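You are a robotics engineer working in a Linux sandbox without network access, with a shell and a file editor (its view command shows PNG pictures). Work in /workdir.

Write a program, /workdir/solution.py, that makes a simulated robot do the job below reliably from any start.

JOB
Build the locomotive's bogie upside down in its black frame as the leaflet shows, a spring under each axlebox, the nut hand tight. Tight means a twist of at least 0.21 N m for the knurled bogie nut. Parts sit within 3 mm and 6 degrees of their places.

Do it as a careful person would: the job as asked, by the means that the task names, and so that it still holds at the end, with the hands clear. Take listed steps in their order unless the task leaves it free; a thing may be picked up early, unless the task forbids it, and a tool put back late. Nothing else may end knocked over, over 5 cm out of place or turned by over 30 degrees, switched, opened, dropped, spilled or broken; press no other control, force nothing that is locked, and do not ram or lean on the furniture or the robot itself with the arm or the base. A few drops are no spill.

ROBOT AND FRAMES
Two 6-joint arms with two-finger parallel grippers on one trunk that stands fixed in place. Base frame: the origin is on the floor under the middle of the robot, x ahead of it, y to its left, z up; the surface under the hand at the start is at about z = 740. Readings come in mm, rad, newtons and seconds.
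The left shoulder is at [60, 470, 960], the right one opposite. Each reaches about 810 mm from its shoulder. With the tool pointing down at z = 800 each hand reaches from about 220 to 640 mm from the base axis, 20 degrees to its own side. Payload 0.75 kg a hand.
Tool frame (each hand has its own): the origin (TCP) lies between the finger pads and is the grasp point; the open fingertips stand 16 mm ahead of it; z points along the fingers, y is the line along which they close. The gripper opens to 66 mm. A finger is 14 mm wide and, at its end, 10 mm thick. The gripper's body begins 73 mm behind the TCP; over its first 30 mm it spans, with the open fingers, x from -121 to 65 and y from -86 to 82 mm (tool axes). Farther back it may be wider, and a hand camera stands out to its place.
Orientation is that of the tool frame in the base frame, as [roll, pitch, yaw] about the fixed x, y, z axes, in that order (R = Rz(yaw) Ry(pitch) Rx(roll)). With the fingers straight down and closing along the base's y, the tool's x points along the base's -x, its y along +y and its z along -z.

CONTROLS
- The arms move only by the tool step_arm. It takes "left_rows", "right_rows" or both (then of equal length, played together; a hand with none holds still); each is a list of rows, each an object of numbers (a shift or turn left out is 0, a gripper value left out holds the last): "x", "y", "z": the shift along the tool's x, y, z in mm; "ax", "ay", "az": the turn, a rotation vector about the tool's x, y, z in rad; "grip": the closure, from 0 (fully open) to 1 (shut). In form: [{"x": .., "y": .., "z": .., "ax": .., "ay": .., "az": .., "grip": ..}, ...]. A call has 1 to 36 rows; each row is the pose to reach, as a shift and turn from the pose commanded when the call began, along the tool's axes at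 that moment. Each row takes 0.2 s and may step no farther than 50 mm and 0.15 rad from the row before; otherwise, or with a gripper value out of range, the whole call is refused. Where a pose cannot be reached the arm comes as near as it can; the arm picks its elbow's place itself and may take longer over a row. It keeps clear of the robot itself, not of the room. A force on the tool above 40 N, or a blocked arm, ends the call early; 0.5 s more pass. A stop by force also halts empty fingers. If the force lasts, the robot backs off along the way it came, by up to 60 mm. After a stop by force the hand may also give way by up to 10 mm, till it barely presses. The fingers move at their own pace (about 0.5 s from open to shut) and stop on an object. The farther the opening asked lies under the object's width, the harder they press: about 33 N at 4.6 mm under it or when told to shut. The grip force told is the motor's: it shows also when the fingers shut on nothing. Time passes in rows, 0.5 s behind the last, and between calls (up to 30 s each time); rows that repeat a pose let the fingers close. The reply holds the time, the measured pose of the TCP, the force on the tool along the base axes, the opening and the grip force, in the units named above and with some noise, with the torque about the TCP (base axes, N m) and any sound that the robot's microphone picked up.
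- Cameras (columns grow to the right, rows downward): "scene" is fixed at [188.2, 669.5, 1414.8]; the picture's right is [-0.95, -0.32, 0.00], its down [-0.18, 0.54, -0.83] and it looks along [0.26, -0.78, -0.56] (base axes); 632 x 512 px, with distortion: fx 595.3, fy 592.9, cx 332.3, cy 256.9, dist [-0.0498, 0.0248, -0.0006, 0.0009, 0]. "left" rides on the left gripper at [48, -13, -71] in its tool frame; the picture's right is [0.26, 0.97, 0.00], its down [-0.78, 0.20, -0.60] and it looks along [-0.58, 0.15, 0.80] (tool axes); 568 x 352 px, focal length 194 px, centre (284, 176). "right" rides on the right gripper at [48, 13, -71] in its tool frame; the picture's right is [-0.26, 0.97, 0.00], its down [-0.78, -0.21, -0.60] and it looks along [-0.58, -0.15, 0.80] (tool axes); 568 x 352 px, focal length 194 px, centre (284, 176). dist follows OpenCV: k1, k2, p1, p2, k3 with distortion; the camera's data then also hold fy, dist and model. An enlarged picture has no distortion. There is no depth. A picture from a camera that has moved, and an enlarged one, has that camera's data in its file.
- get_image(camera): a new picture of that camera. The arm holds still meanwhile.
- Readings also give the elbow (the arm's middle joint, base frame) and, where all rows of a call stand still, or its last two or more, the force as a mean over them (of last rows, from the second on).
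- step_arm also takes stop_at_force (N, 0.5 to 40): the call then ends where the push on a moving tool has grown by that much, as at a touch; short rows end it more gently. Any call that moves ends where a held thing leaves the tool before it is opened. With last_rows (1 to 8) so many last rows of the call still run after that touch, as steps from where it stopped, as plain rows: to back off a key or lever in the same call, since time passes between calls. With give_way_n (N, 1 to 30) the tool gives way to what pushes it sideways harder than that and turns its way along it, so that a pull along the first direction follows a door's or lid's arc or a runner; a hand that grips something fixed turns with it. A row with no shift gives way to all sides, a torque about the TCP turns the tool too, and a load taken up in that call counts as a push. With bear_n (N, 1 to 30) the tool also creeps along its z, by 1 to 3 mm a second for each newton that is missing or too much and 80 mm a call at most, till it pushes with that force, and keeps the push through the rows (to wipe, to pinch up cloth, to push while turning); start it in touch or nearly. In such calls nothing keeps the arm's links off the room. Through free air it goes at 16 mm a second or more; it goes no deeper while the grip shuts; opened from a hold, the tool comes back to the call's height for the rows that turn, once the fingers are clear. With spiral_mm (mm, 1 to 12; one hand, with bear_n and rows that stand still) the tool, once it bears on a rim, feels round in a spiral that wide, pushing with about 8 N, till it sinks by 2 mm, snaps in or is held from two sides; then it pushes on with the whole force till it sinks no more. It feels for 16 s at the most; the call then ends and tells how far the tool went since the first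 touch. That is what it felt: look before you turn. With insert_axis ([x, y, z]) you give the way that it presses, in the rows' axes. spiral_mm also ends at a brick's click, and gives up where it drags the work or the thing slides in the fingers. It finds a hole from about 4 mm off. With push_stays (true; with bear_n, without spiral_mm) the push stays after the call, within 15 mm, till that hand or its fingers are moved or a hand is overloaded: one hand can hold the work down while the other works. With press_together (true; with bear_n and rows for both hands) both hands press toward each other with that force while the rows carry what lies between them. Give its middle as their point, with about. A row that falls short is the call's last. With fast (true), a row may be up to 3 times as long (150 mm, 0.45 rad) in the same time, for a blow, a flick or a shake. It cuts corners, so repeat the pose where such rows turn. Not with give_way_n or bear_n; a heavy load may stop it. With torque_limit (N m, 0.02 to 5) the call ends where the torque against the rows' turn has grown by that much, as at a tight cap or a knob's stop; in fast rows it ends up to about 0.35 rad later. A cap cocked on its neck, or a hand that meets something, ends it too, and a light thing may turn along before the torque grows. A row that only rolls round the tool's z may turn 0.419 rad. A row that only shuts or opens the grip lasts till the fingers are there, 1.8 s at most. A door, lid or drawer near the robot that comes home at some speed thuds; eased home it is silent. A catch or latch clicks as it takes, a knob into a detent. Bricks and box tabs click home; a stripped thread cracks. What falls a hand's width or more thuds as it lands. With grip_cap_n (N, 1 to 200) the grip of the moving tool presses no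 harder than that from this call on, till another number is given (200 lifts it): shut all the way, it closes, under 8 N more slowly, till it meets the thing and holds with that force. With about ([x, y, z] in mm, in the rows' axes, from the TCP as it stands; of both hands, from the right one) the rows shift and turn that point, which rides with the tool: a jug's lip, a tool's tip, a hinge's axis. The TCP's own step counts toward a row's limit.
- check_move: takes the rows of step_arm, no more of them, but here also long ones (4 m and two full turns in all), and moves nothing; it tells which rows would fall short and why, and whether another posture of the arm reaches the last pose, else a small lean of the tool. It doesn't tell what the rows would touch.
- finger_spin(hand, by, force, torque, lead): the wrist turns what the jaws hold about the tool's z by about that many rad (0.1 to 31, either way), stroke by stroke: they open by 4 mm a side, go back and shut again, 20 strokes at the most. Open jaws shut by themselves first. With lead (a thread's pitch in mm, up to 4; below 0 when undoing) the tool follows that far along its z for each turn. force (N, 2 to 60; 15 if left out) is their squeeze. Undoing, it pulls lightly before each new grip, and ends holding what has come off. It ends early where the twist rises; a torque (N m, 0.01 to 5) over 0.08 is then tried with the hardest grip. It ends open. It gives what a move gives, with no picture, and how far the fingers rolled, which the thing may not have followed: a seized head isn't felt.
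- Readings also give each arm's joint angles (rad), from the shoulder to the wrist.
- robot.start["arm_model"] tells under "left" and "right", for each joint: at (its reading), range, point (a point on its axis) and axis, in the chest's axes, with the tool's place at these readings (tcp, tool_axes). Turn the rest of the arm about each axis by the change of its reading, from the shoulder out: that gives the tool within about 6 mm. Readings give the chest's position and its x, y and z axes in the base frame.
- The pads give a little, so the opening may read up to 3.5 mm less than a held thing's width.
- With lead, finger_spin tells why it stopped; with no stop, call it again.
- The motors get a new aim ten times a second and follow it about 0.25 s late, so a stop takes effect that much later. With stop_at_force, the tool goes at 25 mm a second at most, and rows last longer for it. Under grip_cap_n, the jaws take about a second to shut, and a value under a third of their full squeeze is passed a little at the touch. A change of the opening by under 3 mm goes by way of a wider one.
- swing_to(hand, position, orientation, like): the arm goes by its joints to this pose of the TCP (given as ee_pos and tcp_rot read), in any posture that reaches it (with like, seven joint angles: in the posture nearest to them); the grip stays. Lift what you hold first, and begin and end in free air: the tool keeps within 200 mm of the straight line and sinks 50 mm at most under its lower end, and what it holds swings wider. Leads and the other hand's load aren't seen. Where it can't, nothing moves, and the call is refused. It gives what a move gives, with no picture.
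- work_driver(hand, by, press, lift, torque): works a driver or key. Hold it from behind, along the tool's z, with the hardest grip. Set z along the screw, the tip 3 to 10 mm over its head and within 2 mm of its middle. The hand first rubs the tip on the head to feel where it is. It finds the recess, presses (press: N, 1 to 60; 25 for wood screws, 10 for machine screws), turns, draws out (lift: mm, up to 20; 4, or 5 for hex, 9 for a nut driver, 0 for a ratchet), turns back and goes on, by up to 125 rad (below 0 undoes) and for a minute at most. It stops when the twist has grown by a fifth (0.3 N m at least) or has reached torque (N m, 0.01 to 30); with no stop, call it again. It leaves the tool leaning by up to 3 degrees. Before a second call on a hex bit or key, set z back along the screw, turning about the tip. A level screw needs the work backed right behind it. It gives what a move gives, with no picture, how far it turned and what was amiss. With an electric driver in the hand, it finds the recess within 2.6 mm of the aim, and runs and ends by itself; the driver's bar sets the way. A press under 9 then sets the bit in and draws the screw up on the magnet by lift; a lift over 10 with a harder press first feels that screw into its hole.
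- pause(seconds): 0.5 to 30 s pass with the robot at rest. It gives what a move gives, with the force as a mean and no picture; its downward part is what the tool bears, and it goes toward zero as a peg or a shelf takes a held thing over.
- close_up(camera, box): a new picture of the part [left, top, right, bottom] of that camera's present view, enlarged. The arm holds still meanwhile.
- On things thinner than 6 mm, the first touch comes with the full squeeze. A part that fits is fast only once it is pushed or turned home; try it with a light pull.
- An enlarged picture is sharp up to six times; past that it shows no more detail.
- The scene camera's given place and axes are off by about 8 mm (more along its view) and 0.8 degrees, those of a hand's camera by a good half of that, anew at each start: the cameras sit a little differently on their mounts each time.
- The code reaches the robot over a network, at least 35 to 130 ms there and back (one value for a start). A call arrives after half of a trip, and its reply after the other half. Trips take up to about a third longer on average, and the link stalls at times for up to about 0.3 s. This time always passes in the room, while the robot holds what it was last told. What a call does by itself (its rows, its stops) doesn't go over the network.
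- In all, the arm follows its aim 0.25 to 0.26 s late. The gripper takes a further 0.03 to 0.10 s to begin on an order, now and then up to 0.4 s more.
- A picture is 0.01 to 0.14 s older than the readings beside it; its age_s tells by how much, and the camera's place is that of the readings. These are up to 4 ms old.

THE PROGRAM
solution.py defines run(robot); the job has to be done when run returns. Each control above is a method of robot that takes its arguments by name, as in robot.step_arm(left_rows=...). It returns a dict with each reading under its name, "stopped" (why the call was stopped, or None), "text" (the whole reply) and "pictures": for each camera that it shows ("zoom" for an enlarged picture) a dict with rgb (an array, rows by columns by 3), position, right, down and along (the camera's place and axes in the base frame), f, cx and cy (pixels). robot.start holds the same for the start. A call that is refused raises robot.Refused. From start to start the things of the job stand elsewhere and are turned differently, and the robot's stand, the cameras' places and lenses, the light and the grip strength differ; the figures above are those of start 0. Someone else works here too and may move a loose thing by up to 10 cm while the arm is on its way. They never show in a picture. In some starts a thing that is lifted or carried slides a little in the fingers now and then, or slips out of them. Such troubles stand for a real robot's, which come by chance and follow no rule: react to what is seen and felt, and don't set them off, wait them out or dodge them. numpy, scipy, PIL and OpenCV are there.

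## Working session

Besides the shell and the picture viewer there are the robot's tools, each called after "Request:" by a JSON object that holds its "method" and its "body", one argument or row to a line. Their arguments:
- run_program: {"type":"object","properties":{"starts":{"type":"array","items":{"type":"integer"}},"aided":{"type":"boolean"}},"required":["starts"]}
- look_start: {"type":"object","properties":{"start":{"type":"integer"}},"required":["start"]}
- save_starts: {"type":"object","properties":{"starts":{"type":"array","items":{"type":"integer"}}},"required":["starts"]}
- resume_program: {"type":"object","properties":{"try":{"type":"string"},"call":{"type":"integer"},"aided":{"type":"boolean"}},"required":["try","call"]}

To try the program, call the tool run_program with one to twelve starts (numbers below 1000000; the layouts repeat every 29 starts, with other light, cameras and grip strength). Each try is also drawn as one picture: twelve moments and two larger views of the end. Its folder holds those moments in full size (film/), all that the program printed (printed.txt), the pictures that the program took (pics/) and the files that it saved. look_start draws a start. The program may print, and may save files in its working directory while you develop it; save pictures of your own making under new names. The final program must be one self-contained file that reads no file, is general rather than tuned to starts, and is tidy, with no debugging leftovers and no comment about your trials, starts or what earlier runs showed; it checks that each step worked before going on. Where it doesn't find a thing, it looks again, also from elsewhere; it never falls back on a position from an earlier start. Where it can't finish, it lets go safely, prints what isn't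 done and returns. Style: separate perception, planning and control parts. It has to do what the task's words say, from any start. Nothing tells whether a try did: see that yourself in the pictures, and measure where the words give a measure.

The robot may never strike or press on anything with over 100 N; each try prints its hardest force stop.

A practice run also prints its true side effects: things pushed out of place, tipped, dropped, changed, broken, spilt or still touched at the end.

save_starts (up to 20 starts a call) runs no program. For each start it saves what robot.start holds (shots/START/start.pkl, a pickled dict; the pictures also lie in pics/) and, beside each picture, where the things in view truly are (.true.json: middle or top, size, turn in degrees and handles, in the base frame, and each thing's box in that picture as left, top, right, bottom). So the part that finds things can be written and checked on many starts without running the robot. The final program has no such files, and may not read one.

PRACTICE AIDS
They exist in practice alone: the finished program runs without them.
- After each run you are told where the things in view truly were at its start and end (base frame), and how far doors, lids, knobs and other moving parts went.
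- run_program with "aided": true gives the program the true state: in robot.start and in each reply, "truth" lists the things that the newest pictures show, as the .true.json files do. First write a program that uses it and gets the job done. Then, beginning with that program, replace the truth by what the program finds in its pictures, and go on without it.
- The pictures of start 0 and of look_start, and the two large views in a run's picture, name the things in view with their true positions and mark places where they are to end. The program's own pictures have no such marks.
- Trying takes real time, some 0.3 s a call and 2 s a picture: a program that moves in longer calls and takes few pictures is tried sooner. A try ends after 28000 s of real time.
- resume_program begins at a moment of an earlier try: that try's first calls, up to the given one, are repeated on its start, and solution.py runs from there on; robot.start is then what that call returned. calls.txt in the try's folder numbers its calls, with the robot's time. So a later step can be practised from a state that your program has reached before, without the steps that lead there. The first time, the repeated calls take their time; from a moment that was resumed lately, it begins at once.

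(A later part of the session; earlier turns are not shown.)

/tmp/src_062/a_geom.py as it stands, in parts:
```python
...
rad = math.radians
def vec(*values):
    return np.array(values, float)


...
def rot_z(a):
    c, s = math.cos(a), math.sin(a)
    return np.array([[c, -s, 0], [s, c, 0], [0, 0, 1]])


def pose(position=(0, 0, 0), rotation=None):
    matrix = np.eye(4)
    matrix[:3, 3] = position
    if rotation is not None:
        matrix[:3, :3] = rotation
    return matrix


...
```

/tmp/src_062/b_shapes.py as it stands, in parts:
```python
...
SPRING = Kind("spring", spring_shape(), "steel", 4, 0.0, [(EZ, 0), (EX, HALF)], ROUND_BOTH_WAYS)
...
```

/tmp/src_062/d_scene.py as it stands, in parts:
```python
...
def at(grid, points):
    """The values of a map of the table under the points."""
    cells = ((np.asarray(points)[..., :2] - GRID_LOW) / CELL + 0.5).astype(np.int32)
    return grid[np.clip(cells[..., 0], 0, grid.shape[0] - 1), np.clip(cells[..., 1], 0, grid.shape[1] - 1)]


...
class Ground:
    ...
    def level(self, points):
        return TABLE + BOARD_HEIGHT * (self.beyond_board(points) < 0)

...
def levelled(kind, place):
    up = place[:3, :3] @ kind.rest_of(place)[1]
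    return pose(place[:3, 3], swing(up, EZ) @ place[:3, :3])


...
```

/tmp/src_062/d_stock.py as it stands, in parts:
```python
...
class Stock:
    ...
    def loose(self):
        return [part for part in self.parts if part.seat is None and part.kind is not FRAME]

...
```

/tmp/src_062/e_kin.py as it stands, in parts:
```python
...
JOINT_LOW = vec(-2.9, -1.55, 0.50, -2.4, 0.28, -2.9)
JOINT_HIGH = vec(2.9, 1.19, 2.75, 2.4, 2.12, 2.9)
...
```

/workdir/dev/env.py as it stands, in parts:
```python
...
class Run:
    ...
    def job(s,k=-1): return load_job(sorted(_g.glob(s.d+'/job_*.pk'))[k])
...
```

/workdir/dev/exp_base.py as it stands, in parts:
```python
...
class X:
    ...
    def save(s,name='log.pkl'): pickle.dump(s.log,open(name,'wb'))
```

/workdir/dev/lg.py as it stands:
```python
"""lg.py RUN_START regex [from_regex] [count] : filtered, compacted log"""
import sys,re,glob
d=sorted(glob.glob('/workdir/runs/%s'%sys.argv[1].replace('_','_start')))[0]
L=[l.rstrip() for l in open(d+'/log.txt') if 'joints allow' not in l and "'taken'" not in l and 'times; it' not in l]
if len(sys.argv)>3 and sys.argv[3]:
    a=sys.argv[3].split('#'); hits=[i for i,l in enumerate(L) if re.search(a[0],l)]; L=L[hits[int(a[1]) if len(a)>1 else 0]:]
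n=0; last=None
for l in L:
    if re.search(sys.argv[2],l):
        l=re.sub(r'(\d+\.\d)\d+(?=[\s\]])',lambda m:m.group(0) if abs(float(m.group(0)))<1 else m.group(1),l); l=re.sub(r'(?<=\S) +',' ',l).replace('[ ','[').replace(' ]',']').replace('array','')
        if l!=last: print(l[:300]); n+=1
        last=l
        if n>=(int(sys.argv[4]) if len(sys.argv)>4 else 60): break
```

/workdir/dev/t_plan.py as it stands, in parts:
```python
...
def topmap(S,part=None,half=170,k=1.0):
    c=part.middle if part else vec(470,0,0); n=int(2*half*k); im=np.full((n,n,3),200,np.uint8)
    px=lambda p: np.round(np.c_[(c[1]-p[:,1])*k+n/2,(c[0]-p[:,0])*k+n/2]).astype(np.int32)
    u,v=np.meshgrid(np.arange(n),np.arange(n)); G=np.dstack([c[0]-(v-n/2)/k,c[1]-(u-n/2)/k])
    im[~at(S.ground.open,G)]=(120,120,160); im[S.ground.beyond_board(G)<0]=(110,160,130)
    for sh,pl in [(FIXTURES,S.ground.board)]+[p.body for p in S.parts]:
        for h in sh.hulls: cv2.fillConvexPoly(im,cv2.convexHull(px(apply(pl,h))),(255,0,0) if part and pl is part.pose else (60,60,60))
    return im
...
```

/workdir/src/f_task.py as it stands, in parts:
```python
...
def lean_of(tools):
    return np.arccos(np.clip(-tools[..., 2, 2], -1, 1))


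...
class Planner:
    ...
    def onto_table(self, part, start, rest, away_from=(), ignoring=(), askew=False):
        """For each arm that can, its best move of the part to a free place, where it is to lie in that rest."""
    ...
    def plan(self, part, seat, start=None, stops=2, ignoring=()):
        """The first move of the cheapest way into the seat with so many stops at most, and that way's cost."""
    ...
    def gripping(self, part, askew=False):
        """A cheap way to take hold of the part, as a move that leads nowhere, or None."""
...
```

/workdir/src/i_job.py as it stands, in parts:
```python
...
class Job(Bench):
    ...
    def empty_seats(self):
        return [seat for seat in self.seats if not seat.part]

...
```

View /workdir/runs/063_start72/film.png

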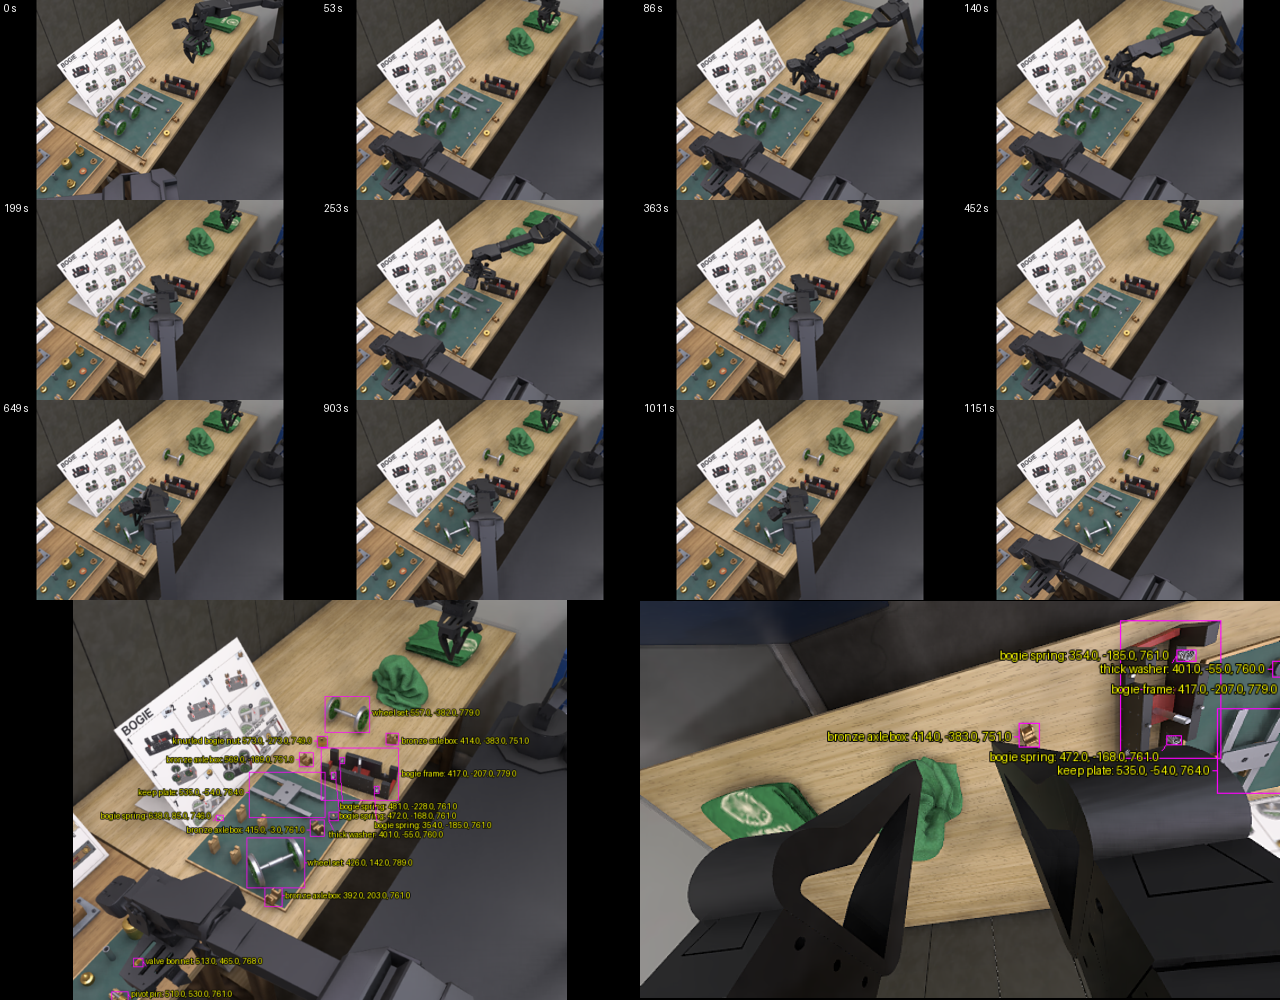

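```bash
cd /workdir; python3 dev/lg.py 063_74 'PLAN|grip|DEAD|DRAG|TROUBLE|  board|END|LOST|adapt|  sight|stock' | cut -c1-260 | tail -32; ls runs/063_start74 | head -40; cat dev/t_plan.py; cat dev/env.py
```

```text
  adapt [-0.14 -0.75 -0.01 0.1 0.09 0.] [0.06] 3.1
  grip 0.1 10.5 11.7 [-0.17 -0.03 -0.98 -0.61 -0.1 0.51]
PLAN spring right seat [399.7 -16.6 757.] [551.5 -282.8 764.0] cost 1.0 lean [0. 0.69] 11.7 25.7 20.7 [0. 0. 13.] t 283.8 cpu 61.2
  sight 0.71 True [398.2 -17.8 757.] [-1.4 -1.1 0.]
  adapt [-1.4 -1.1 0. -0.05 -0.07 -0.] [0.06] 3.97
  grip -0.49 10.9 11.7 [-0. -0.39 -0.8 -0.43 0.21 -0.05]
PLAN spring left table [447.0 185.3 757.] [400. -16. 757.] cost 0.71 lean [7.4 7.5] 11.7 25.7 20.7 [0. 0. 13.] t 317.6 cpu 68.0
  sight 0.76 True [446.2 186.0 757.0] [-0.76 0.68 0.01]
  adapt [-0.76 0.68 0.01 0.03 -0.01 -0.] [0.06] 3.12
  grip 0.43 10.8 11.7 [1.0 0.03 0.59 -0.68 -0.73 0.2]
PLAN spring right seat [398.0 -14.9 757.] [422.3 -315.1 762.1] cost 1.0 lean [0. 1.0] 11.7 25.7 20.7 [0. 0. 13.] t 373.4 cpu 69.2
  sight 0.73 True [397.1 -15.7 757.] [-0.9 -0.81 -0.]
  adapt [-0.9 -0.81 -0. -0. -0.09 0.] [0.06] 3.96
  grip -0.44 10.9 11.7 [0.25 0.22 -0.15 0.27 0.01 0.06]
PLAN spring right table askew [535.7 -139.5 745.8] [576. -432. 745.8] cost 3.8 lean [0. 0.] 13.2 21.2 22.2 [-6.5 0. 13.] t 459.6 cpu 78.2
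  sight 0.84 True [535.8 -138.2 745.8] [0.08 1.3 0.]
  adapt [0.08 1.3 0. -0. 0. -0.74] [2.2] 2.85
  grip -1.3 11.0 13.2 [0.1 0.01 -1.4 0.03 0.15 -0.08]
PLAN spring right table [575.6 -432.2 745.8] [608. -464. 748.4] cost 4.1 lean [22.5 47.5] 11.7 25.7 20.7 [0. 0. 14.] t 496.7 cpu 80.1
  sight 0.71 True [575.9 -432.7 745.8] [0.26 -0.47 0.]
  adapt [0.26 -0.47 0. -0. 0. -9.4] [inf] 1.32
PLAN spring right table askew [575.9 -432.7 745.8] [576. -432. 745.8] cost 2.0 lean [0. 0.] 13.2 27.2 22.2 [0. 0. 13.] t 505.9 cpu 86.2
  sight 0.81 True [576.1 -430.2 745.8] [0.24 2.4 0.]
  adapt [0.24 2.4 0. 0. 0. 1.7] [0.06] 2.85
  grip 0.57 10.8 13.2 [1.3 2.2 0.67 -0.07 -0.24 0.78]
PLAN spring right table [575.9 -432.2 745.8] [544. -464. 748.9] cost 5.7 lean [45. 35.] 11.7 25.7 20.7 [2.5 0. 13.] t 540.0 cpu 87.8
  sight 0.8 True [585.7 -434.1 745.8] [9.8 -1.9 0.]
  adapt [9.8 -1.9 0. -0. 0. 11.6] [inf] 0.55
DEAD END spring
stock [('wheel set', ([619.63, 250.84, 779.3]), 0.65), ('wheel set', ([585. , 75.9 , 789.1]), 0.65), ('keep plate', ([519.08, -45.46, 764.0]), 0.85), ('washer', ([380.03, -42.7 , 759.9]), 0.89), ('nut', ([316.63, 128.34, 749.0]), 0.86), ('axlebox', ([322.73, -
DEAD END spring
END the spring could not be fitted
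calls.txt
film
film.png
fits.pks
job_0078.pk
job_0110.pk
job_0193.pk
job_0255.pk
lags.pks
log.txt
pics
printed.txt
solution.py
views00.pks
views01.pks
exec(open('/workdir/dev/env.py').read())
import time,sys,gzip
def topmap(S,part=None,half=170,k=1.0):
    c=part.middle if part else vec(470,0,0); n=int(2*half*k); im=np.full((n,n,3),200,np.uint8)
    px=lambda p: np.round(np.c_[(c[1]-p[:,1])*k+n/2,(c[0]-p[:,0])*k+n/2]).astype(np.int32)
    u,v=np.meshgrid(np.arange(n),np.arange(n)); G=np.dstack([c[0]-(v-n/2)/k,c[1]-(u-n/2)/k])
    im[~at(S.ground.open,G)]=(120,120,160); im[S.ground.beyond_board(G)<0]=(110,160,130)
    for sh,pl in [(FIXTURES,S.ground.board)]+[p.body for p in S.parts]:
        for h in sh.hulls: cv2.fillConvexPoly(im,cv2.convexHull(px(apply(pl,h))),(255,0,0) if part and pl is part.pose else (60,60,60))
    return im
if __name__=='__main__':
  import os; SH=vec(*eval(os.environ.get('SHIFT','0,0')),0)
  for n in map(int,sys.argv[1:]):
    j=load_job('/workdir/dev/stock%d.pk'%n); S=j.stock; j.planner=Planner(S,j.left,j.right); j.search=lambda *a:None
    for p in S.parts: p.misses=0; p.pose=shifted(p.pose,SH)
    S.ground.board=shifted(S.ground.board,SH)
    out=[]; T0=time.time(); L=log; log=lambda *a:None; nm=0
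    for si,seat in enumerate(seats_in_order()):
        if not any(p.kind is seat.kind for p in S.loose()): continue
        for k in range(12):
            t=time.time()
            try:
                m=j.choose(seat)
                if not m: raise Trouble()
            except Trouble as e:
                p=[p for p in S.loose() if p.kind is seat.kind][0]
                out.append('[%s %s %.0fs]'%(seat.kind.name,np.round(p.middle),time.time()-t))
                pickle.dump(None,open('/tmp/x','wb'))
                with gzip.open('/tmp/fail_%d_%d.pk'%(n,si),'wb',compresslevel=1) as f: j.search=None; _P(f).dump((j,seat,p)); j.search=lambda *a:None
                p.seat=seat; S.move_frame(S.frame.pose); break
            m.goal=m.goal; ln=np.degrees(lean_of(np.array([m.pick,m.goal@m.grasp]))); nm+=1
            if m.cost>float(os.environ.get('SHOW',3.2)) or m.part.kind is not seat.kind or k>3: out.append('%s%s(%d,%d)%s c%.1f l%d/%d w%d;'%(m.arm.side[0].upper(),m.part.kind.name[:2],*m.start[:2,3],'' if m.seat else '>(%d,%d)'%tuple(m.goal[:2,3])+'S'*m.askew,m.cost,*ln,m.width))
            if m.part.kind in (FRAME,PARTS_BOARD): j.planner.dragged[m.part.kind]=j.planner.dragged[m.part.kind]+(m.goal-m.start)[:3,3]; S.relocate(m.part.kind,m.goal); continue
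            if m.seat: m.part.seat=seat; S.move_frame(S.frame.pose); break
            m.part.pose=levelled(m.part.kind,m.goal); m.part.pose=raised(m.part.pose,-S.ground.float_of(*m.part.body))
        else: out.append('[LOOP]')
    print(n,'%.0fs'%(time.time()-T0),nm,'moves',' '.join(out),flush=True)
import glob as _g
for _f in sorted(_g.glob('/workdir/src/*.py')): exec(compile(open(_f).read(),_f,'exec'))
for _f in ('devlib','dv','plot','truth'): exec(open('/workdir/dev/%s.py'%_f).read().split("if __name__")[0])
def log(*a): print(*[round(float(x),2) if isinstance(x,(float,np.floating)) else x for x in a])
def load(run):
    d=pickle.load(open(sorted(glob.glob(f'/workdir/runs/{run}*'))[0]+'/views.pkl','rb')); V=[]
    for e in d['views']:
        v=View(e['picture'],e['camera']); v.__dict__.update({k:e[k] for k in e if k not in('camera',)}); V.append(v)
    return V,d
def bright(rgb,g=0.7): return np.clip(255*(rgb/255.)**g,0,255).astype(np.uint8)
class FakeRobot:
    def __init__(s,n): s.start=pickle.load(open(f'/workdir/shots/{n}/start.pkl','rb'))
def arms_of(n):
    r=FakeRobot(n); return {s:Arm(r,s) for s in ('left','right')}
def greyed(v):
    g=np.stack(np.meshgrid(np.arange(0,568,4),np.arange(0,352,4)),-1).reshape(-1,2)
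    seen=v.sees(v.eye+300*v.rays(g),-5); im=bright(v.rgb).copy()
    for u,w in g[~seen]: im[w,u]=(255,0,0)
    return im
def calibrated8():
    V,d=load('008'); A=arms_of(0); vals,th=pickle.load(open('/workdir/dev/cal8.pkl','rb'))
    for a,v in zip(A.values(),vals): a.offsets,a.mount=v[:6].copy(),nudged(a.nominal_mount,v[6:])
    for v in V: A[v.side].orient(v)
    return V,flat_pose(*th['board'])
def ortho(v,P,x0,x1,y0,y1,z,res):
    X,Y=np.meshgrid(np.arange(x0,x1,res),np.arange(y1,y0,-res)); pts=apply(P,np.dstack([X,Y,X*0+z]))
    im=cv2.remap(bright(v.rgb),*v.project(pts).astype(np.float32).transpose(2,0,1),cv2.INTER_CUBIC)
    for x in np.arange(math.ceil(x0/20)*20,x1,20): u=int((x-x0)/res); cv2.line(im,(u,0),(u,6),(255,0,0)); cv2.putText(im,'%d'%x,(u-10,28),0,0.35,(255,0,0))
    for y in np.arange(math.ceil(y0/20)*20,y1,20): u=int((y1-y)/res); cv2.line(im,(0,u),(6,u),(255,0,0)); cv2.putText(im,'%d'%y,(8,u+4),0,0.35,(255,0,0))
    return im
def survey(n):
    """calibrated views of run 017, truth moved into the calibrated frame"""
    V,d=load('017_start%d'%n); A=arms_of(n)
    for a,v in zip(A.values(),d['cal']): a.offsets,a.mount=v[:6].copy(),nudged(a.nominal_mount,v[6:])
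    for v in V: A[v.side].orient(v)
    B=flat_pose(*d['things']['board']); T=d['truth']; c=[t for t in T if t['name']=='bogie parts board'][0]['centre']
    M=B@inverse(flat_pose(c[0],c[1],0))
    for t in T+[v.tag for v in V if isinstance(v.tag,dict)]: t['p']=apply(M,t['centre'])
    return V,B,T,A
SURVEYS=(1,3,4,6,7,10,12,13)
KIND={'bogie frame':FRAME,'bogie spring':SPRING,'bronze axlebox':AXLEBOX,'wheel set':WHEEL_SET,'keep plate':KEEP_PLATE,'thick washer':WASHER,'knurled bogie nut':NUT}
def stream(path):
    out=[]
    with open(path,'rb') as f:
        while True:
            try: out.append(pickle.load(f))
            except EOFError: return out
def rundir(run): return sorted(_g.glob('/workdir/runs/%s'%run.replace('_','_start')))[0]
BYNAME={k.name:k for k in LARGE+SMALL}
class Run:
    def __init__(s,run):
        s.d=rundir(run); s.raw={e['n']:e for f in _g.glob(s.d+'/views*.pks') for e in stream(f)}
        s.fits=stream(s.d+'/fits.pks') if os.path.exists(s.d+'/fits.pks') else []
    def view(s,n):
        e=s.raw[n]; v=View({**e['picture'],'rgb':cv2.imdecode(e['picture']['rgb'],1)},e['camera'])
        v.__dict__.update({k:e[k] for k in('tool','joints','gap','side','n')}); v.screens=[(fingers(round(v.gap)),v.tool,0.8)]; return v
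    def job(s,k=-1): return load_job(sorted(_g.glob(s.d+'/job_*.pk'))[k])
    def show(s,ns,cols=4,size=300,half=None,overlay=True):
        ims=[];lab=[]
        for n in ns:
            v=s.view(n); F=[f for f in s.fits if f[0]==n]
            if half and F: v=v.cut(F[0][2][:3,3],half,0.01)
            k=size/v.size[0]
            ims.append(draw(v,[(BYNAME[f[1]].shape,f[2]) for f in F] if overlay else [],k,0.7)); lab.append('%d %s'%(n,' '.join('%.2f'%f[3] for f in F)))
        tile(ims,cols,labels=lab)
```

View /workdir/runs/063_start74/film.png

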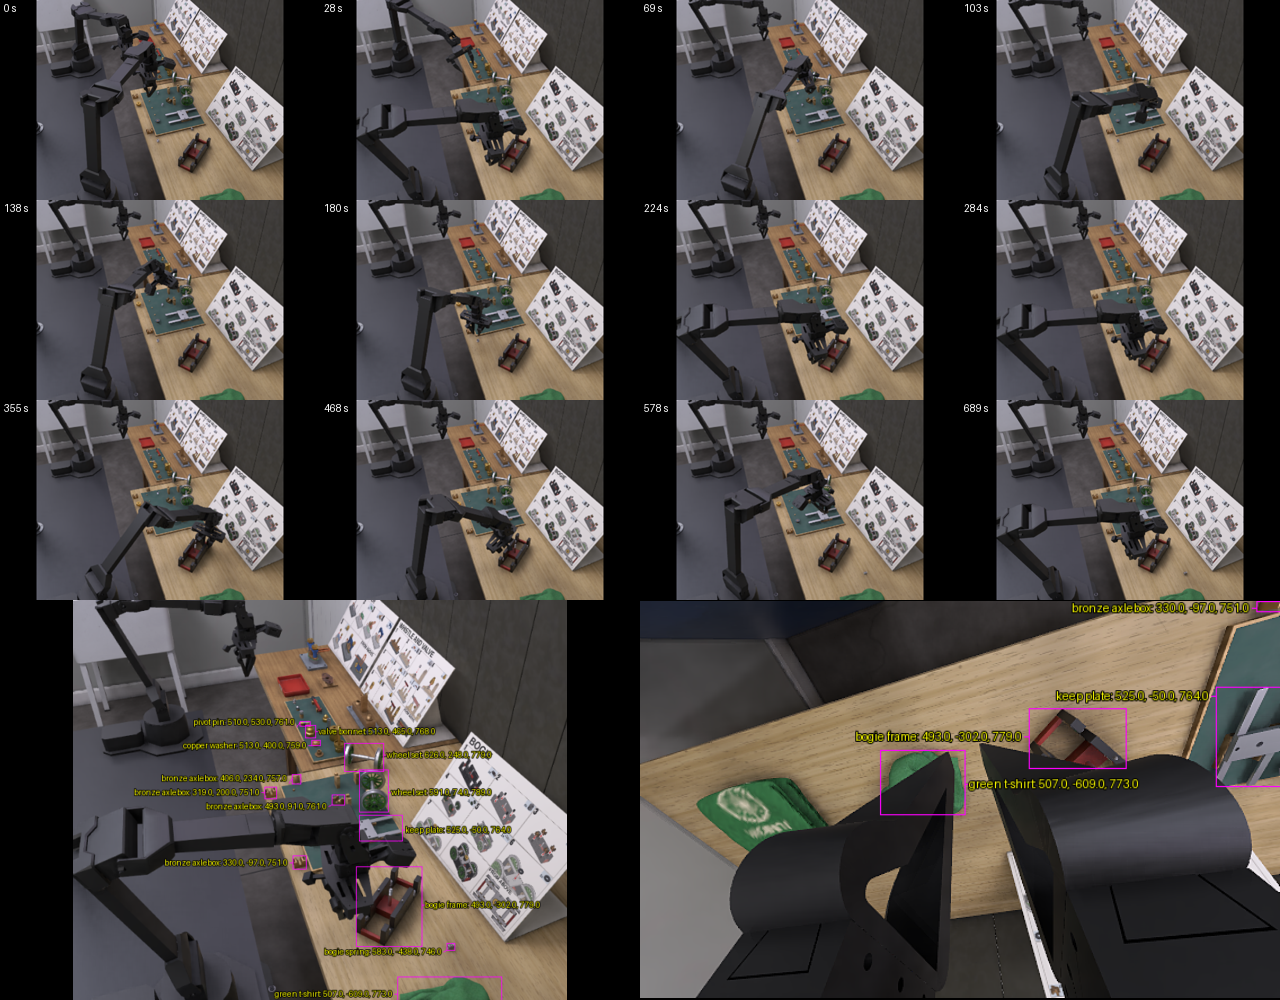

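```bash
cd /workdir; cat src/f_room.py | sed -n 1,130p; sed -n 1,200p src/d_scene.py | grep -n "class Ground" 
```

```text
# ======================================================================================
# Planning: room for the hand
# ======================================================================================

FAR, PLATFORM_FRONT, PLATFORM_TOP = 10.0, 174.0, 865.0
HAND_BOXES = [((-120, -28, -150), (-56, 28, -92)), ((-56, -14, -140), (-30, 14, -116)), ((26, -24, -102), (67, 24, -72)),
              ((-29, -84, -115), (29, 84, -74)), ((-40, -40, -215), (32, 40, -115))]


def skin_of(low, high, spacing):
    """Points all over the faces of a box."""
    axes = [np.linspace(a, b, 2 + int((b - a) / spacing)) for a, b in zip(low, high)]
    points = np.stack(np.meshgrid(*axes), -1).reshape(-1, 3)
    return points[(np.isclose(points, low) | np.isclose(points, high)).any(1)]


def hand_skin():
    """Points on the shut hand; for each, the way it goes as the hand opens and the extra room it needs."""
    pad = [skin_of((-7, 0, z), (7, 10, z), 4.9) for z in (16, 12, 8, 3, -3, -9, -16, -24, -34)]
    pad = [ring[(np.abs(ring[:, 0]) > 6) | (np.abs(ring[:, 1] - 5) > 4)] for ring in pad]
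    blade = [skin_of((x0, y0, z), (x1, y1, z), 16) for z, x0, x1, y0, y1 in (
        (-8, -10, 13.5, 2.4, 12.6), (-16, -12.7, 15, 3.2, 16.3), (-24, -15.6, 16.7, 4, 19.9), (-32, -18.5, 18.2, 4.9, 23.5),
        (-40, -21.3, 19.8, 5.7, 27), (-50, -25, 28, 6.5, 32), (-62, -27, 24, 6.5, 32))]
    groups = [(np.vstack(points) * (1, side, 1), side, room) for points, room in ((pad, 0), (blade, -1)) for side in (1, -1)]
    for low, high in HAND_BOXES:
        fine, coarse = skin_of(low, high, 14), skin_of(low, high, 26)
        groups.append((np.vstack([fine[fine[:, 2] > -80], coarse[(coarse[:, 2] <= -80) & (coarse[:, 2] > low[2])]]), 0, 3))
    return tuple(np.concatenate(column) for column in zip(*[
        (points, np.full(len(points), side), np.full(len(points), room)) for points, side, room in groups]))


SKIN, SKIN_SIDE, SKIN_ROOM = hand_skin()
FINGER_SKIN, BODY_SKIN = np.flatnonzero(SKIN_SIDE), np.flatnonzero(SKIN_SIDE == 0)
PAD_EDGES = (SKIN_ROOM == 0) & (np.abs(SKIN[:, 0]) > 6) & (np.abs(np.abs(SKIN[:, 1]) - 5) > 4)
PAD_CORNERS = np.flatnonzero(PAD_EDGES & np.isin(SKIN[:, 2], (TIP, 3, -16)))
OUTERMOST = np.r_[np.flatnonzero(PAD_EDGES & (SKIN[:, 2] == TIP)), BODY_SKIN[ConvexHull(SKIN[BODY_SKIN]).vertices]]


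def hand_points(tools, gaps, which=slice(None)):
    """The skin of the hand at each of the poses and openings, as [pose, point, axis]."""
    spread_by = (tools[:, :3, 1] * np.reshape(gaps, (-1, 1)) / 2)[:, None] * SKIN_SIDE[which, None]
    return SKIN[which] @ tools[:, :3, :3].transpose(0, 2, 1) + tools[:, None, :3, 3] + spread_by


def platform_gap(tools):
    """How far the hand stays ahead of the robot's platform or above it."""
    x, z = (tools[..., axis, :3] @ SKIN[OUTERMOST].T + tools[..., axis, 3:] for axis in (0, 2))
    return np.maximum(x - PLATFORM_FRONT, z - PLATFORM_TOP).min(-1)


@functools.lru_cache(maxsize=None)
def field_of(shape):
    """The distances from the shape, up to FAR, on a grid: its corner, its cell and its values."""
    cell, low = 0.75 if shape.radius < 30 else 1.5, shape.low - FAR
    values = np.full(((shape.high + FAR - low) / cell).astype(int) + 3, FAR, np.float32)
    for hull, planes in zip(shape.hulls, shape.planes):
        block = tuple(slice(int(a / cell), int(b / cell) + 2) for a, b in zip(hull.min(0) - shape.low, hull.max(0) + FAR - low))
        x, y, z = (axis * cell + corner for axis, corner in zip(np.ogrid[block], low))
        height = functools.reduce(np.maximum, (a * x + b * y + c * z + d for a, b, c, d in planes))
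        values[block] = np.minimum(values[block], height)
    return low, cell, values


def raised(tools, height):
    tools = np.array(tools)
    tools[..., 2, 3] += height
    return tools


def backed(tools, distance):
    return tools @ pose(-distance * EZ)


class Room:
    """The ground and the bodies (shape, pose) that the hand has to keep clear of."""

    TRAVEL_MARGIN, TRAVEL_SLOPE, TRAVEL_FLOOR = 16.0, 0.7, TABLE + 100

    def __init__(self, ground, bodies):
        self.ground, self.bodies = ground, [(FIXTURES, ground.board)] + bodies

    def with_body(self, shape, place):
        return Room(self.ground, self.bodies[1:] + [(shape, place)])

    def distances(self, points):
        """Each point's distance from the bodies, the board's sides and the clutter, up to FAR."""
        gaps = np.minimum(points[:, 2] - at(self.ground.canopy, points), FAR)
        low = np.flatnonzero(points[:, 2] < TABLE + BOARD_HEIGHT)
        gaps[low] = np.minimum(gaps[low], self.ground.beyond_board(points[low]))
        low = np.flatnonzero(points[:, 2] < at(self.skyline, points))
        x, y, z = points[low].T
        for shape, place in self.bodies:
            box = apply(place, shape.box_corners)
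            (x0, y0, _), (x1, y1, z1) = box.min(0) - FAR, box.max(0) + FAR
            near = low[(x > x0) & (x < x1) & (y > y0) & (y < y1) & (z < z1)]
            if len(near):
                corner, cell, values = field_of(shape)
                cells = (apply(inverse(place), points[near]) - corner) / cell
                gaps[near] = np.minimum(gaps[near], map_coordinates(values, cells.T, order=1, cval=FAR))
        return gaps

    def clearance(self, tools, gaps, which=slice(None)):
        """How far the hand stays from everything but the ground under it, for each pose and opening."""
        if len(tools) > 1 and len(tools) * len(SKIN_ROOM[which]) > 100000:
            halves = zip(np.array_split(tools, 2), np.array_split(gaps, 2))
            return np.concatenate([self.clearance(*half, which) for half in halves])
        points = hand_points(tools, gaps, which)
        return (self.distances(points.reshape(-1, 3)).reshape(points.shape[:2]) - SKIN_ROOM[which]).min(1)

    def height(self, tools, gaps):
        """How high the hand stands over the table or the board."""
        points = hand_points(tools, gaps, OUTERMOST)
        return (points[..., 2] - self.ground.level(points) - SKIN_ROOM[OUTERMOST]).min(1)

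    def tops(self):
        """A map of the bodies' heights (zero where there is none)."""
        tops = np.zeros(GRID.shape[:2], np.float32)
        hulls = [apply(place, hull) for shape, place in self.bodies for hull in shape.hulls]
        for hull in sorted(hulls, key=lambda hull: hull[:, 2].max()):
            cells = ((hull[:, 1::-1] - GRID_LOW[::-1]) / CELL).round().astype(np.int32)
            cv2.fillConvexPoly(tops, cv2.convexHull(cells), float(hull[:, 2].max()))
        return tops

    def skyline(self):
        """A map of the height above which no body is near."""
        return cv2.dilate(self.tops, np.ones((round(2 * FAR / CELL) + 1,) * 2)) + FAR

51:class Ground:
```

```bash
cd /workdir; awk '/^class Ground/,/^def [a-z]/' src/d_scene.py | head -130
```

```text
class Ground:
    """The table top as many wide views show it: the board, bare wood, and what stands about."""

    LEAFLET_SLOPE, LEAFLET_TOP, OTHER_PARTS_TOP, CLOTH_TOP = 2.1, 280.0, 122.0, 78.0
    NEXT_BENCH, NEXT_KIT = 52.0, 160.0

    def __init__(self, board, views, parts=()):
        self.board = board
        outside = self.beyond_board(GRID)
        red, green, blue = np.moveaxis(self.mosaic(views, [part.body for part in parts]), -1, 0)
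        wood = patches((red - blue > 0.4) & (red - green > 0.15) & (green > -0.15), 3000 / CELL ** 2)[0]
        table = cv2.morphologyEx(wood.astype(np.uint8), cv2.MORPH_CLOSE, np.ones((1, round(400 / CELL) + 1)))
        paper = patches((blue > 0.35) & (red - blue < 0.45) & (outside > 12), 12000 / CELL ** 2)[0]
        depth = np.cumsum(np.maximum.accumulate(closed(paper, 14 / CELL), 0), 0) * CELL
        self.clutter = np.minimum(self.LEAFLET_SLOPE * depth + 10, self.LEAFLET_TOP) * (depth > 0)
        greenish = (red - green < 0.09) & (green > -0.3) & (outside > 30) & (depth == 0)
        cloth = closed(patches(greenish & (green - blue > 0.15), 4000 / CELL ** 2)[0], 20 / CELL)
        mat = patches(greenish & (np.abs(green - blue) < 0.1) & ~cloth, 400 / CELL ** 2)[0]
        other_board = np.zeros(mat.shape, np.uint8)
        for outline in cv2.findContours(closed(mat, 25 / CELL).astype(np.uint8), cv2.RETR_EXTERNAL, cv2.CHAIN_APPROX_NONE)[0]:
            if cv2.contourArea(outline) > 8000 / CELL ** 2:
                cv2.fillConvexPoly(other_board, cv2.boxPoints(cv2.minAreaRect(outline)).astype(np.int32), 1)
        table, leftward = np.maximum.accumulate(table, 0) > 0, (GRID - board[:2, 3]) @ board[:2, 1] - BOARD_HALF[1]
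        other_kit = (cv2.erode(other_board, disc(18 / CELL)) > 0) | table & (leftward > self.NEXT_KIT)
        self.clutter = np.max([self.clutter, self.CLOTH_TOP * cloth, BOARD_HEIGHT * cv2.dilate(other_board, disc(3)),
                               self.OTHER_PARTS_TOP * other_kit], 0)
        self.canopy = cv2.dilate(np.where(self.clutter > 0, TABLE + self.clutter, 0).astype(np.float32), disc(4 / CELL))
        self.open = table & (self.clutter == 0)
        self.room = cv2.distanceTransform((self.open & (leftward < self.NEXT_BENCH)).astype(np.uint8), cv2.DIST_L2, 3) * CELL
        bare = GRID[wood & (outside > 10) & (outside < 50)][::20]
        bare = np.c_[bare, np.full(len(bare), TABLE)]
        self.wood = {side: np.median(np.vstack([view.sample(view.chroma(), view.project(bare)[None])[0][view.sees(bare)]
                                                for view in views if view.side == side]), 0)
                     for side in {view.side for view in views}}

    def mosaic(self, views, bodies):
        """The median colour of each spot of the table, seen past the bodies, as a log ratio to the colour of the mat."""
        points = np.dstack([GRID[::2, ::2], np.full(GRID[::2, ::2].shape[:2], TABLE + 4)])
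        on_mat, layers = self.beyond_board(points) < -15, []
        for view in views:
            pixels = view.project(points)
            hidden = silhouettes(view, own_fingers(view), 8) | silhouettes(view, bodies, 3)
            clear = np.pad(~hidden[2:-2, 2:-2], 2).astype(np.float32)
            seen, tone = view.sample(clear, pixels) > 0.9, view.sample(view.tone, pixels)
            if (seen & on_mat).sum() > 800:
                layers.append(np.where(seen[..., None], tone - np.median(tone[seen & on_mat], 0), np.inf))
        layers = np.sort(layers, 0)
        middle = np.take_along_axis(layers, np.isfinite(layers).sum(0, keepdims=True) // 2, 0)[0]
        return cv2.resize(np.nan_to_num(middle, posinf=-2), GRID.shape[1::-1], interpolation=cv2.INTER_NEAREST)

    def pixels_of(self, material, view):
        """Which pixels show the material, by their colour against that of the table."""
        red, yellow = np.moveaxis(view.chroma() - self.wood[view.side], -1, 0)
        if material == "bronze":
            return (red > np.where(silhouettes(view, [(BOARD, self.board)]), -0.13, 0.035)) & (np.abs(yellow - red) < 0.16)
        return {"steel": (yellow < -0.14) & (red > -0.28) & (red < 0.1) & (view.rgb[..., 1] > 55),
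                "brass": (yellow - red > 0.12) & (red > -0.2) & (yellow > 0) | (view.rgb[..., 1] > 235),
                "red": red - yellow > 0.55,
                "green": (yellow - red > 0.7) & (red < -0.4)}[material]

    def beyond_board(self, points):
        """How far outside the board's outline the points lie (below zero: on it)."""
        return (np.abs((points[..., :2] - self.board[:2, 3]) @ self.board[:2, :2]) - BOARD_HALF).max(-1)

    def level(self, points):
        return TABLE + BOARD_HEIGHT * (self.beyond_board(points) < 0)

    def downhill(self, point):
        """The outward direction of the board's nearest edge."""
        local = apply(inverse(self.board), point)[:2]
        axis = np.argmax(np.abs(local) - BOARD_HALF)
        return self.board[:3, axis] * np.sign(local[axis])

    def float_of(self, shape, place):
        """How high the shape hangs over the table and the board."""
        points = apply(place, shape.vertices)
        return float((points[:, 2] - self.level(points)).min())

    def sunk(self, shape, place):
        """How deep the shape reaches into the board."""
        points = apply(place, shape.vertices)
        return float(np.minimum(-self.beyond_board(points), TABLE + BOARD_HEIGHT - points[:, 2]).max())

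    def lay(self, kind, place, eye):
        """The pose moved along the line of sight till the part lies on its holder, the board or the table."""
        ray, points = unit(place[:3, 3] - eye), apply(place, kind.shape.vertices)

        def at_height(height):
            return shifted(place, ray * (TABLE + height - points[:, 2].min()) / min(ray[2], -0.2))

        if kind in HOLDERS:
            middle, reach = HOLDERS[kind]
            held = at_height(middle[2] + kind.shape.low[2])
            if norm((held[:3, 3] - apply(self.board, middle))[:2]) < reach:
                return held
        table, board = at_height(0), at_height(BOARD_HEIGHT)
        leaning = kind.rest_of(place)[2] > rad(14)
        if self.beyond_board(board[:3, 3]) > 1.5:
            return table
        if self.sunk(kind.shape, table) > 3 + 4 * leaning:
            return board
        return table if leaning or place[2, 3] < board[2, 3] - 2 else board

    def wheel_set_rests(self, place, eye):
        """Where a wheel set that shows at this pose may be: on a stand, the board, the table or both."""
        ray = place[:3, 3] - eye
        level = levelled(WHEEL_SET, place)
        stands = [self.board @ pose(middle, rot_y(HALF / 2)) for middle in WHEEL_SET_RESTS]
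        return [stand for stand in stands if norm((stand - place)[:3, 3]) < 35 and abs(stand[:3, 2] @ place[:3, 2]) > 0.95] + [
            shifted(start, ray * (TABLE + height - place[2, 3]) / ray[2]) for start, height in ((level, 39), (place, 44), (level, 49))]

    def is_even(self, kind, place):
        """Whether nothing under the part could tilt it."""
        middle, radius = place[:3, 3], kind.shape.radius
        return abs(self.beyond_board(middle)) > radius + 2 and FIXTURES.distance([apply(inverse(self.board), middle)])[0] > radius


class Part:
    """One thing on the table, with its latest fit."""

    def __init__(self, kind, fit):
        self.kind, self.pose, self.score = kind, fit.pose, fit.score
        self.seat, self.misses = None, 0

    @property
    def margin(self):
        return self.score - SURE[self.kind]

    @property
    def body(self):
```

```bash
cd /workdir; cat > /tmp/a.py <<'E'
exec(open('/workdir/dev/t_plan.py').read().split("if __name__")[0])
R=Run('063_74'); j=R.job(-1); S=j.stock; P=j.planner
sp=[p for p in S.loose() if p.kind is SPRING][0]
print(sp.pose.round(2))
f=[f for f in R.fits if f[1]=='spring'][-1]; print(f[0],f[2].round(2))
old=sp.pose; sp.pose=f[2]
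im=topmap(S,None,520,0.7); 
c=vec(470,0,0); k=0.7; n=im.shape[0]
u,v=np.meshgrid(np.arange(n),np.arange(n)); G=np.dstack([c[0]-(v-n/2)/k,c[1]-(u-n/2)/k])
cl=at(S.ground.clutter,G); im[cl>0]=np.c_[255-cl[cl>0]*0.8,cl[cl>0]*0,cl[cl>0]*0.8].astype(np.uint8)
from PIL import Image; Image.fromarray(im).save('/tmp/a.png')
seat=j.empty_seats()[0]
for ask in (False,True):
    g=P.gripping(sp,ask); print('gripping',ask,g and (g.cost,np.degrees(lean_of(g.pick))))
for rest in (0,1):
  for ask in (False,True):
    if rest==0 and ask: continue
    for m in P.onto_table(sp,sp.pose,rest,askew=ask):
        print(rest,ask,m.arm.side,m.cost,m.goal[:3,3],np.degrees(lean_of(np.array([m.pick,m.goal@m.grasp]))), P.plan(sp,seat,levelled(SPRING,m.goal),1)[1])
print(P.plan(sp,seat))
E
time python3 /tmp/a.py
```

```text
[[   1.     -0.     -0.    535.76]
 [  -0.     -0.     -1.   -139.54]
 [   0.      1.     -0.    745.85]
 [   0.      0.      0.      1.  ]]
115 [[  -0.      0.      1.    579.51]
 [  -0.     -1.      0.   -432.73]
 [   1.      0.      0.    745.85]
 [   0.      0.      0.      1.  ]]
gripping False (np.float64(0.22662565398994436), np.float64(0.0))
gripping True (np.float64(1.9254043063687185), np.float64(0.0))
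1 False right 0.37273907982877724 [ 576.   -432.    745.85] [0. 0.] inf
1 True right 2.072078036028706 [ 576.   -432.    745.85] [0. 0.] inf
(None, inf)
real	0m5.030s
user	0m6.068s
sys	0m1.273s
```

View /tmp/a.png

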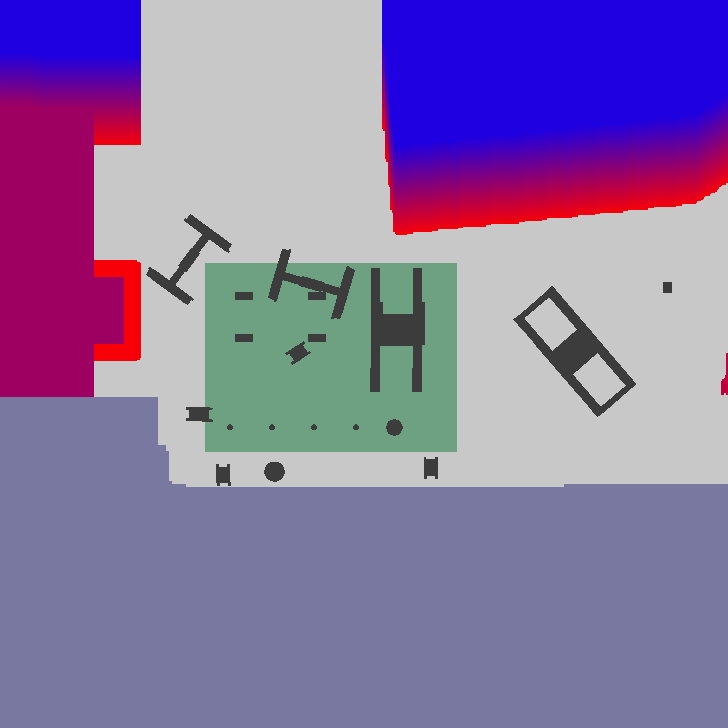

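```bash
cd /workdir; cat > /tmp/a.py <<'E'
exec(open('/workdir/dev/t_plan.py').read().split("if __name__")[0])
R=Run('063_74'); j=R.job(-1); S=j.stock; P=j.planner
sp=[p for p in S.loose() if p.kind is SPRING][0]
f=[f for f in R.fits if f[1]=='spring'][-1]
print(JOINT_LOW,JOINT_HIGH)
for xy in ((579,-433),(520,-440),(450,-440),(400,-200),(420,0),(420,100)):
  out=[]
  for yaw in range(-90,90,15):
    sp.pose=pose((*xy,S.ground.level(vec(*xy,0))+5.85),rot_z(rad(yaw))@f[2][:3,:3])
    ms=list(P.onto_table(sp,sp.pose,0))
    out.append('%d:%s'%(yaw,'/'.join('%s%.1f(%d,%d)'%(m.arm.side[0],m.cost,*np.degrees(lean_of(np.array([m.pick,m.goal@m.grasp])))) for m in ms)))
  print(xy,' '.join(out))
E
time python3 /tmp/a.py; cat src/e_kin.py | sed -n 1,104p
```

```text
[-2.9  -1.55  0.5  -2.4   0.28 -2.9 ] [2.9  1.19 2.75 2.4  2.12 2.9 ]
(579, -433) -90:r4.0(30,39) -75:r4.0(22,47) -60:r3.5(29,49) -45:r4.2(22,47) -30:r4.1(30,39) -15:r5.2(22,47) 0: 15:r4.2(22,47) 30:r4.3(30,39) 45:r6.5(22,47) 60:r4.1(22,47) 75:r3.4(29,49)
(520, -440) -90:r8.6(22,47) -75:r8.4(22,47) -60:r6.5(22,47) -45:r6.7(22,47) -30:r6.7(22,47) -15:r3.4(29,49) 0:r3.4(29,49) 15:r3.4(29,49) 30:r3.3(29,49) 45:r3.4(30,49) 60:r3.4(29,49) 75:r4.2(29,40)
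(450, -440) -90:r6.4(22,47) -75:r4.3(22,47) -60:r4.4(22,47) -45:r5.7(22,47) -30:r4.1(29,50) -15:r6.2(37,42) 0: 15:r3.3(29,49) 30:r3.3(29,49) 45:r5.0(30,40) 60:r6.7(22,47) 75:r6.5(22,47)
(400, -200) -90:r3.4(29,50) -75:r3.4(29,50) -60:r3.4(29,50) -45:r3.4(29,50) -30:r3.5(29,50) -15:r3.5(29,50) 0:r3.6(29,50) 15:r3.3(29,49) 30:r3.3(29,49) 45:r3.4(30,49) 60:r3.4(29,49) 75:r3.4(29,49)
(420, 0) -90:r6.5(22,47)/l4.3(29,50) -75:r5.1(22,47)/l3.7(29,50) -60:r3.8(29,49)/l3.8(29,50) -45:r4.1(30,49)/l3.8(29,50) -30:r4.2(29,50)/l3.6(29,50) -15:r3.4(29,50)/l3.7(29,50) 0:r3.7(29,50)/l3.9(29,50) 15:r5.1(22,47)/l5.3(22,47) 30:r10.1(22,47)/l11.0(22,47) 45:r17.4(30,39)/l19.3(22,47) 60:l13.8(22,47) 75:r14.8(22,47)/l5.6(22,47)
(420, 100) -90:r3.9(37,42)/l3.7(29,50) -75:l3.8(29,50) -60:l4.3(22,47) -45:l8.0(22,47) -30:l4.3(22,47) -15:l3.7(29,50) 0:l3.7(29,50) 15:r4.2(52,27)/l3.7(29,50) 30:r3.8(37,42)/l3.7(29,50) 45:r3.6(29,50)/l3.6(29,50) 60:r4.1(30,39)/l3.6(29,50) 75:r3.7(29,50)/l3.7(29,49)

# ======================================================================================
# Planning: the arm's kinematics
# ======================================================================================

UPPER_ARM, FOREARM, HAND, OPENING = vec(60.0, 0.0, 300.0), 300.0, 199.7, 66.0
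CRANK = math.atan2(UPPER_ARM[0], UPPER_ARM[2])
JOINT_LOW = vec(-2.9, -1.55, 0.50, -2.4, 0.28, -2.9)
JOINT_HIGH = vec(2.9, 1.19, 2.75, 2.4, 2.12, 2.9)
LINK_WEIGHTS, SHOULDER_LIFT = (19.8, 10.9, 3.3), 10.3


def pointing(yaw=0.0, lean=0.0, bearing=0.0):
    """Tool axes with the fingers down, turned by yaw, their tips swung out by lean toward bearing."""
    return turn(lean * vec(math.sin(bearing), -math.cos(bearing), 0)) @ rot_z(yaw) @ np.diag([-1.0, 1.0, -1.0])


class Chain:
    """The six joints of one arm, from the shoulder out."""

    def __init__(self, shoulder):
        self.shoulder = np.asarray(shoulder, float)

    def tool(self, q):
        upper = rot_z(q[0]) @ rot_y(q[1])
        fore = upper @ rot_y(q[2])
        hand = fore @ rot_z(q[3]) @ rot_y(q[4]) @ rot_z(q[5])
        return pose(self.shoulder + upper @ UPPER_ARM + FOREARM * fore[:, 2] + HAND * hand[:, 2], hand)

    def rates(self, q):
        """How the tool's position changes with each joint, as [axis, joint]."""
        here = self.tool(q)[:3, 3]
        return np.array([self.tool(q + 1e-4 * axis)[:3, 3] - here for axis in np.eye(6)]).T / 1e-4

    def joints(self, tools):
        """The elbow-up joint angles for one tool pose or a stack of them."""
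        x, y, z = np.moveaxis(tools[..., :3, 3] - HAND * tools[..., :3, 2] - self.shoulder, -1, 0)
        upper = norm(UPPER_ARM)
        bend = np.arccos(np.clip((x * x + y * y + z * z - upper ** 2 - FOREARM ** 2) / (2 * upper * FOREARM), -1, 1))
        waist = np.arctan2(y, x)
        rise = np.arctan2(np.hypot(x, y), z) - np.arctan2(FOREARM * np.sin(bend), upper + FOREARM * np.cos(bend))
        cw, sw, cp, sp = np.cos(waist), np.sin(waist), np.cos(rise + bend), np.sin(rise + bend)
        fore = np.stack([np.stack(axis, -1) for axis in ((cw * cp, sw * cp, -sp), (-sw, cw, 0 * sw),
                                                         (cw * sp, sw * sp, cp))], -2)
        m = fore @ tools[..., :3, :3]
        return np.stack([waist, rise - CRANK, bend + CRANK, np.arctan2(m[..., 1, 2], m[..., 0, 2]),
                         np.arccos(np.clip(m[..., 2, 2], -1, 1)), np.arctan2(m[..., 2, 1], -m[..., 2, 0])], -1)

    def slack(self, tools):
        """How far the joints stay from their limits (below zero: out of reach)."""
        q = self.joints(tools)
        return np.minimum(q - JOINT_LOW, JOINT_HIGH - q).min(-1)

    def bearing(self, point):
        return math.atan2(point[1] - self.shoulder[1], point[0] - self.shoulder[0])

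    def within_reach(self, tool):
        """The pose drawn in toward the shoulder as far as the elbow needs."""
        inward = -rot_z(self.bearing(tool[:3, 3]))[:, 0]
        for _ in range(60):
            if self.joints(tool)[2] > JOINT_LOW[2]:
                break
            tool = shifted(tool, 2 * inward)
        return tool

    def sweep(self, a, b):
        """Tool poses from a to b with all joints turning evenly, never sagging under the line."""
        qa, qb = self.joints(a), self.joints(b)
        count = 1 + int(max(norm(b[:3, 3] - a[:3, 3]) / 12, np.abs(qb - qa).max() / 0.06))
        tools = []
        for share in np.arange(1, count + 1) / count:
            tool = self.tool(qa + share * (qb - qa))
            level = shifted(tool, EZ * (a[2, 3] + share * (b[2, 3] - a[2, 3]) - tool[2, 3]))
            tools.append(level if self.slack(level) > -0.05 else tool)
        return tools


def leverage(q):
    """How much a stretched elbow magnifies the joints' friction in the force that is read."""
    return 1 / np.sin(np.clip(q[..., 2] - CRANK, 0.2, HALF / 2))


def levers(q):
    """How far the upper arm, the forearm and the hand each reach out from the shoulder's axis."""
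    pitch, swivel, bend = q[..., 1] + q[..., 2], q[..., 3], q[..., 4]
    return (norm(UPPER_ARM) * np.sin(q[..., 1] + CRANK), FOREARM * np.sin(pitch),
            HAND * (np.cos(bend) * np.sin(pitch) + np.sin(bend) * np.cos(swivel) * np.cos(pitch)))


def false_force(q, weight):
    """The force (N) that friction may show in a slow move through free air."""
    return 3 + (4.5 + 0.45 * weight + 0.027 * sum(levers(q)[1:])) * leverage(q)


def overload(q, weight):
    """By how much (N m) the arm and its load weigh more than the shoulder lifts with ease."""
    return sum((share + weight) * lever for share, lever in zip(LINK_WEIGHTS, levers(q))) / 1000 - SHOULDER_LIFT


def line(a, b, step=6.0, swing_step=0.05):
    """Poses along the straight way from a to b."""
    way = difference(b, a)
    count = 1 + int(max(norm(way[:3]) / step, norm(way[3:]) / swing_step))
    return [nudged(a, way * k / count) for k in range(1, count + 1)]
real	0m16.231s
user	0m23.891s
sys	0m0.319s
```

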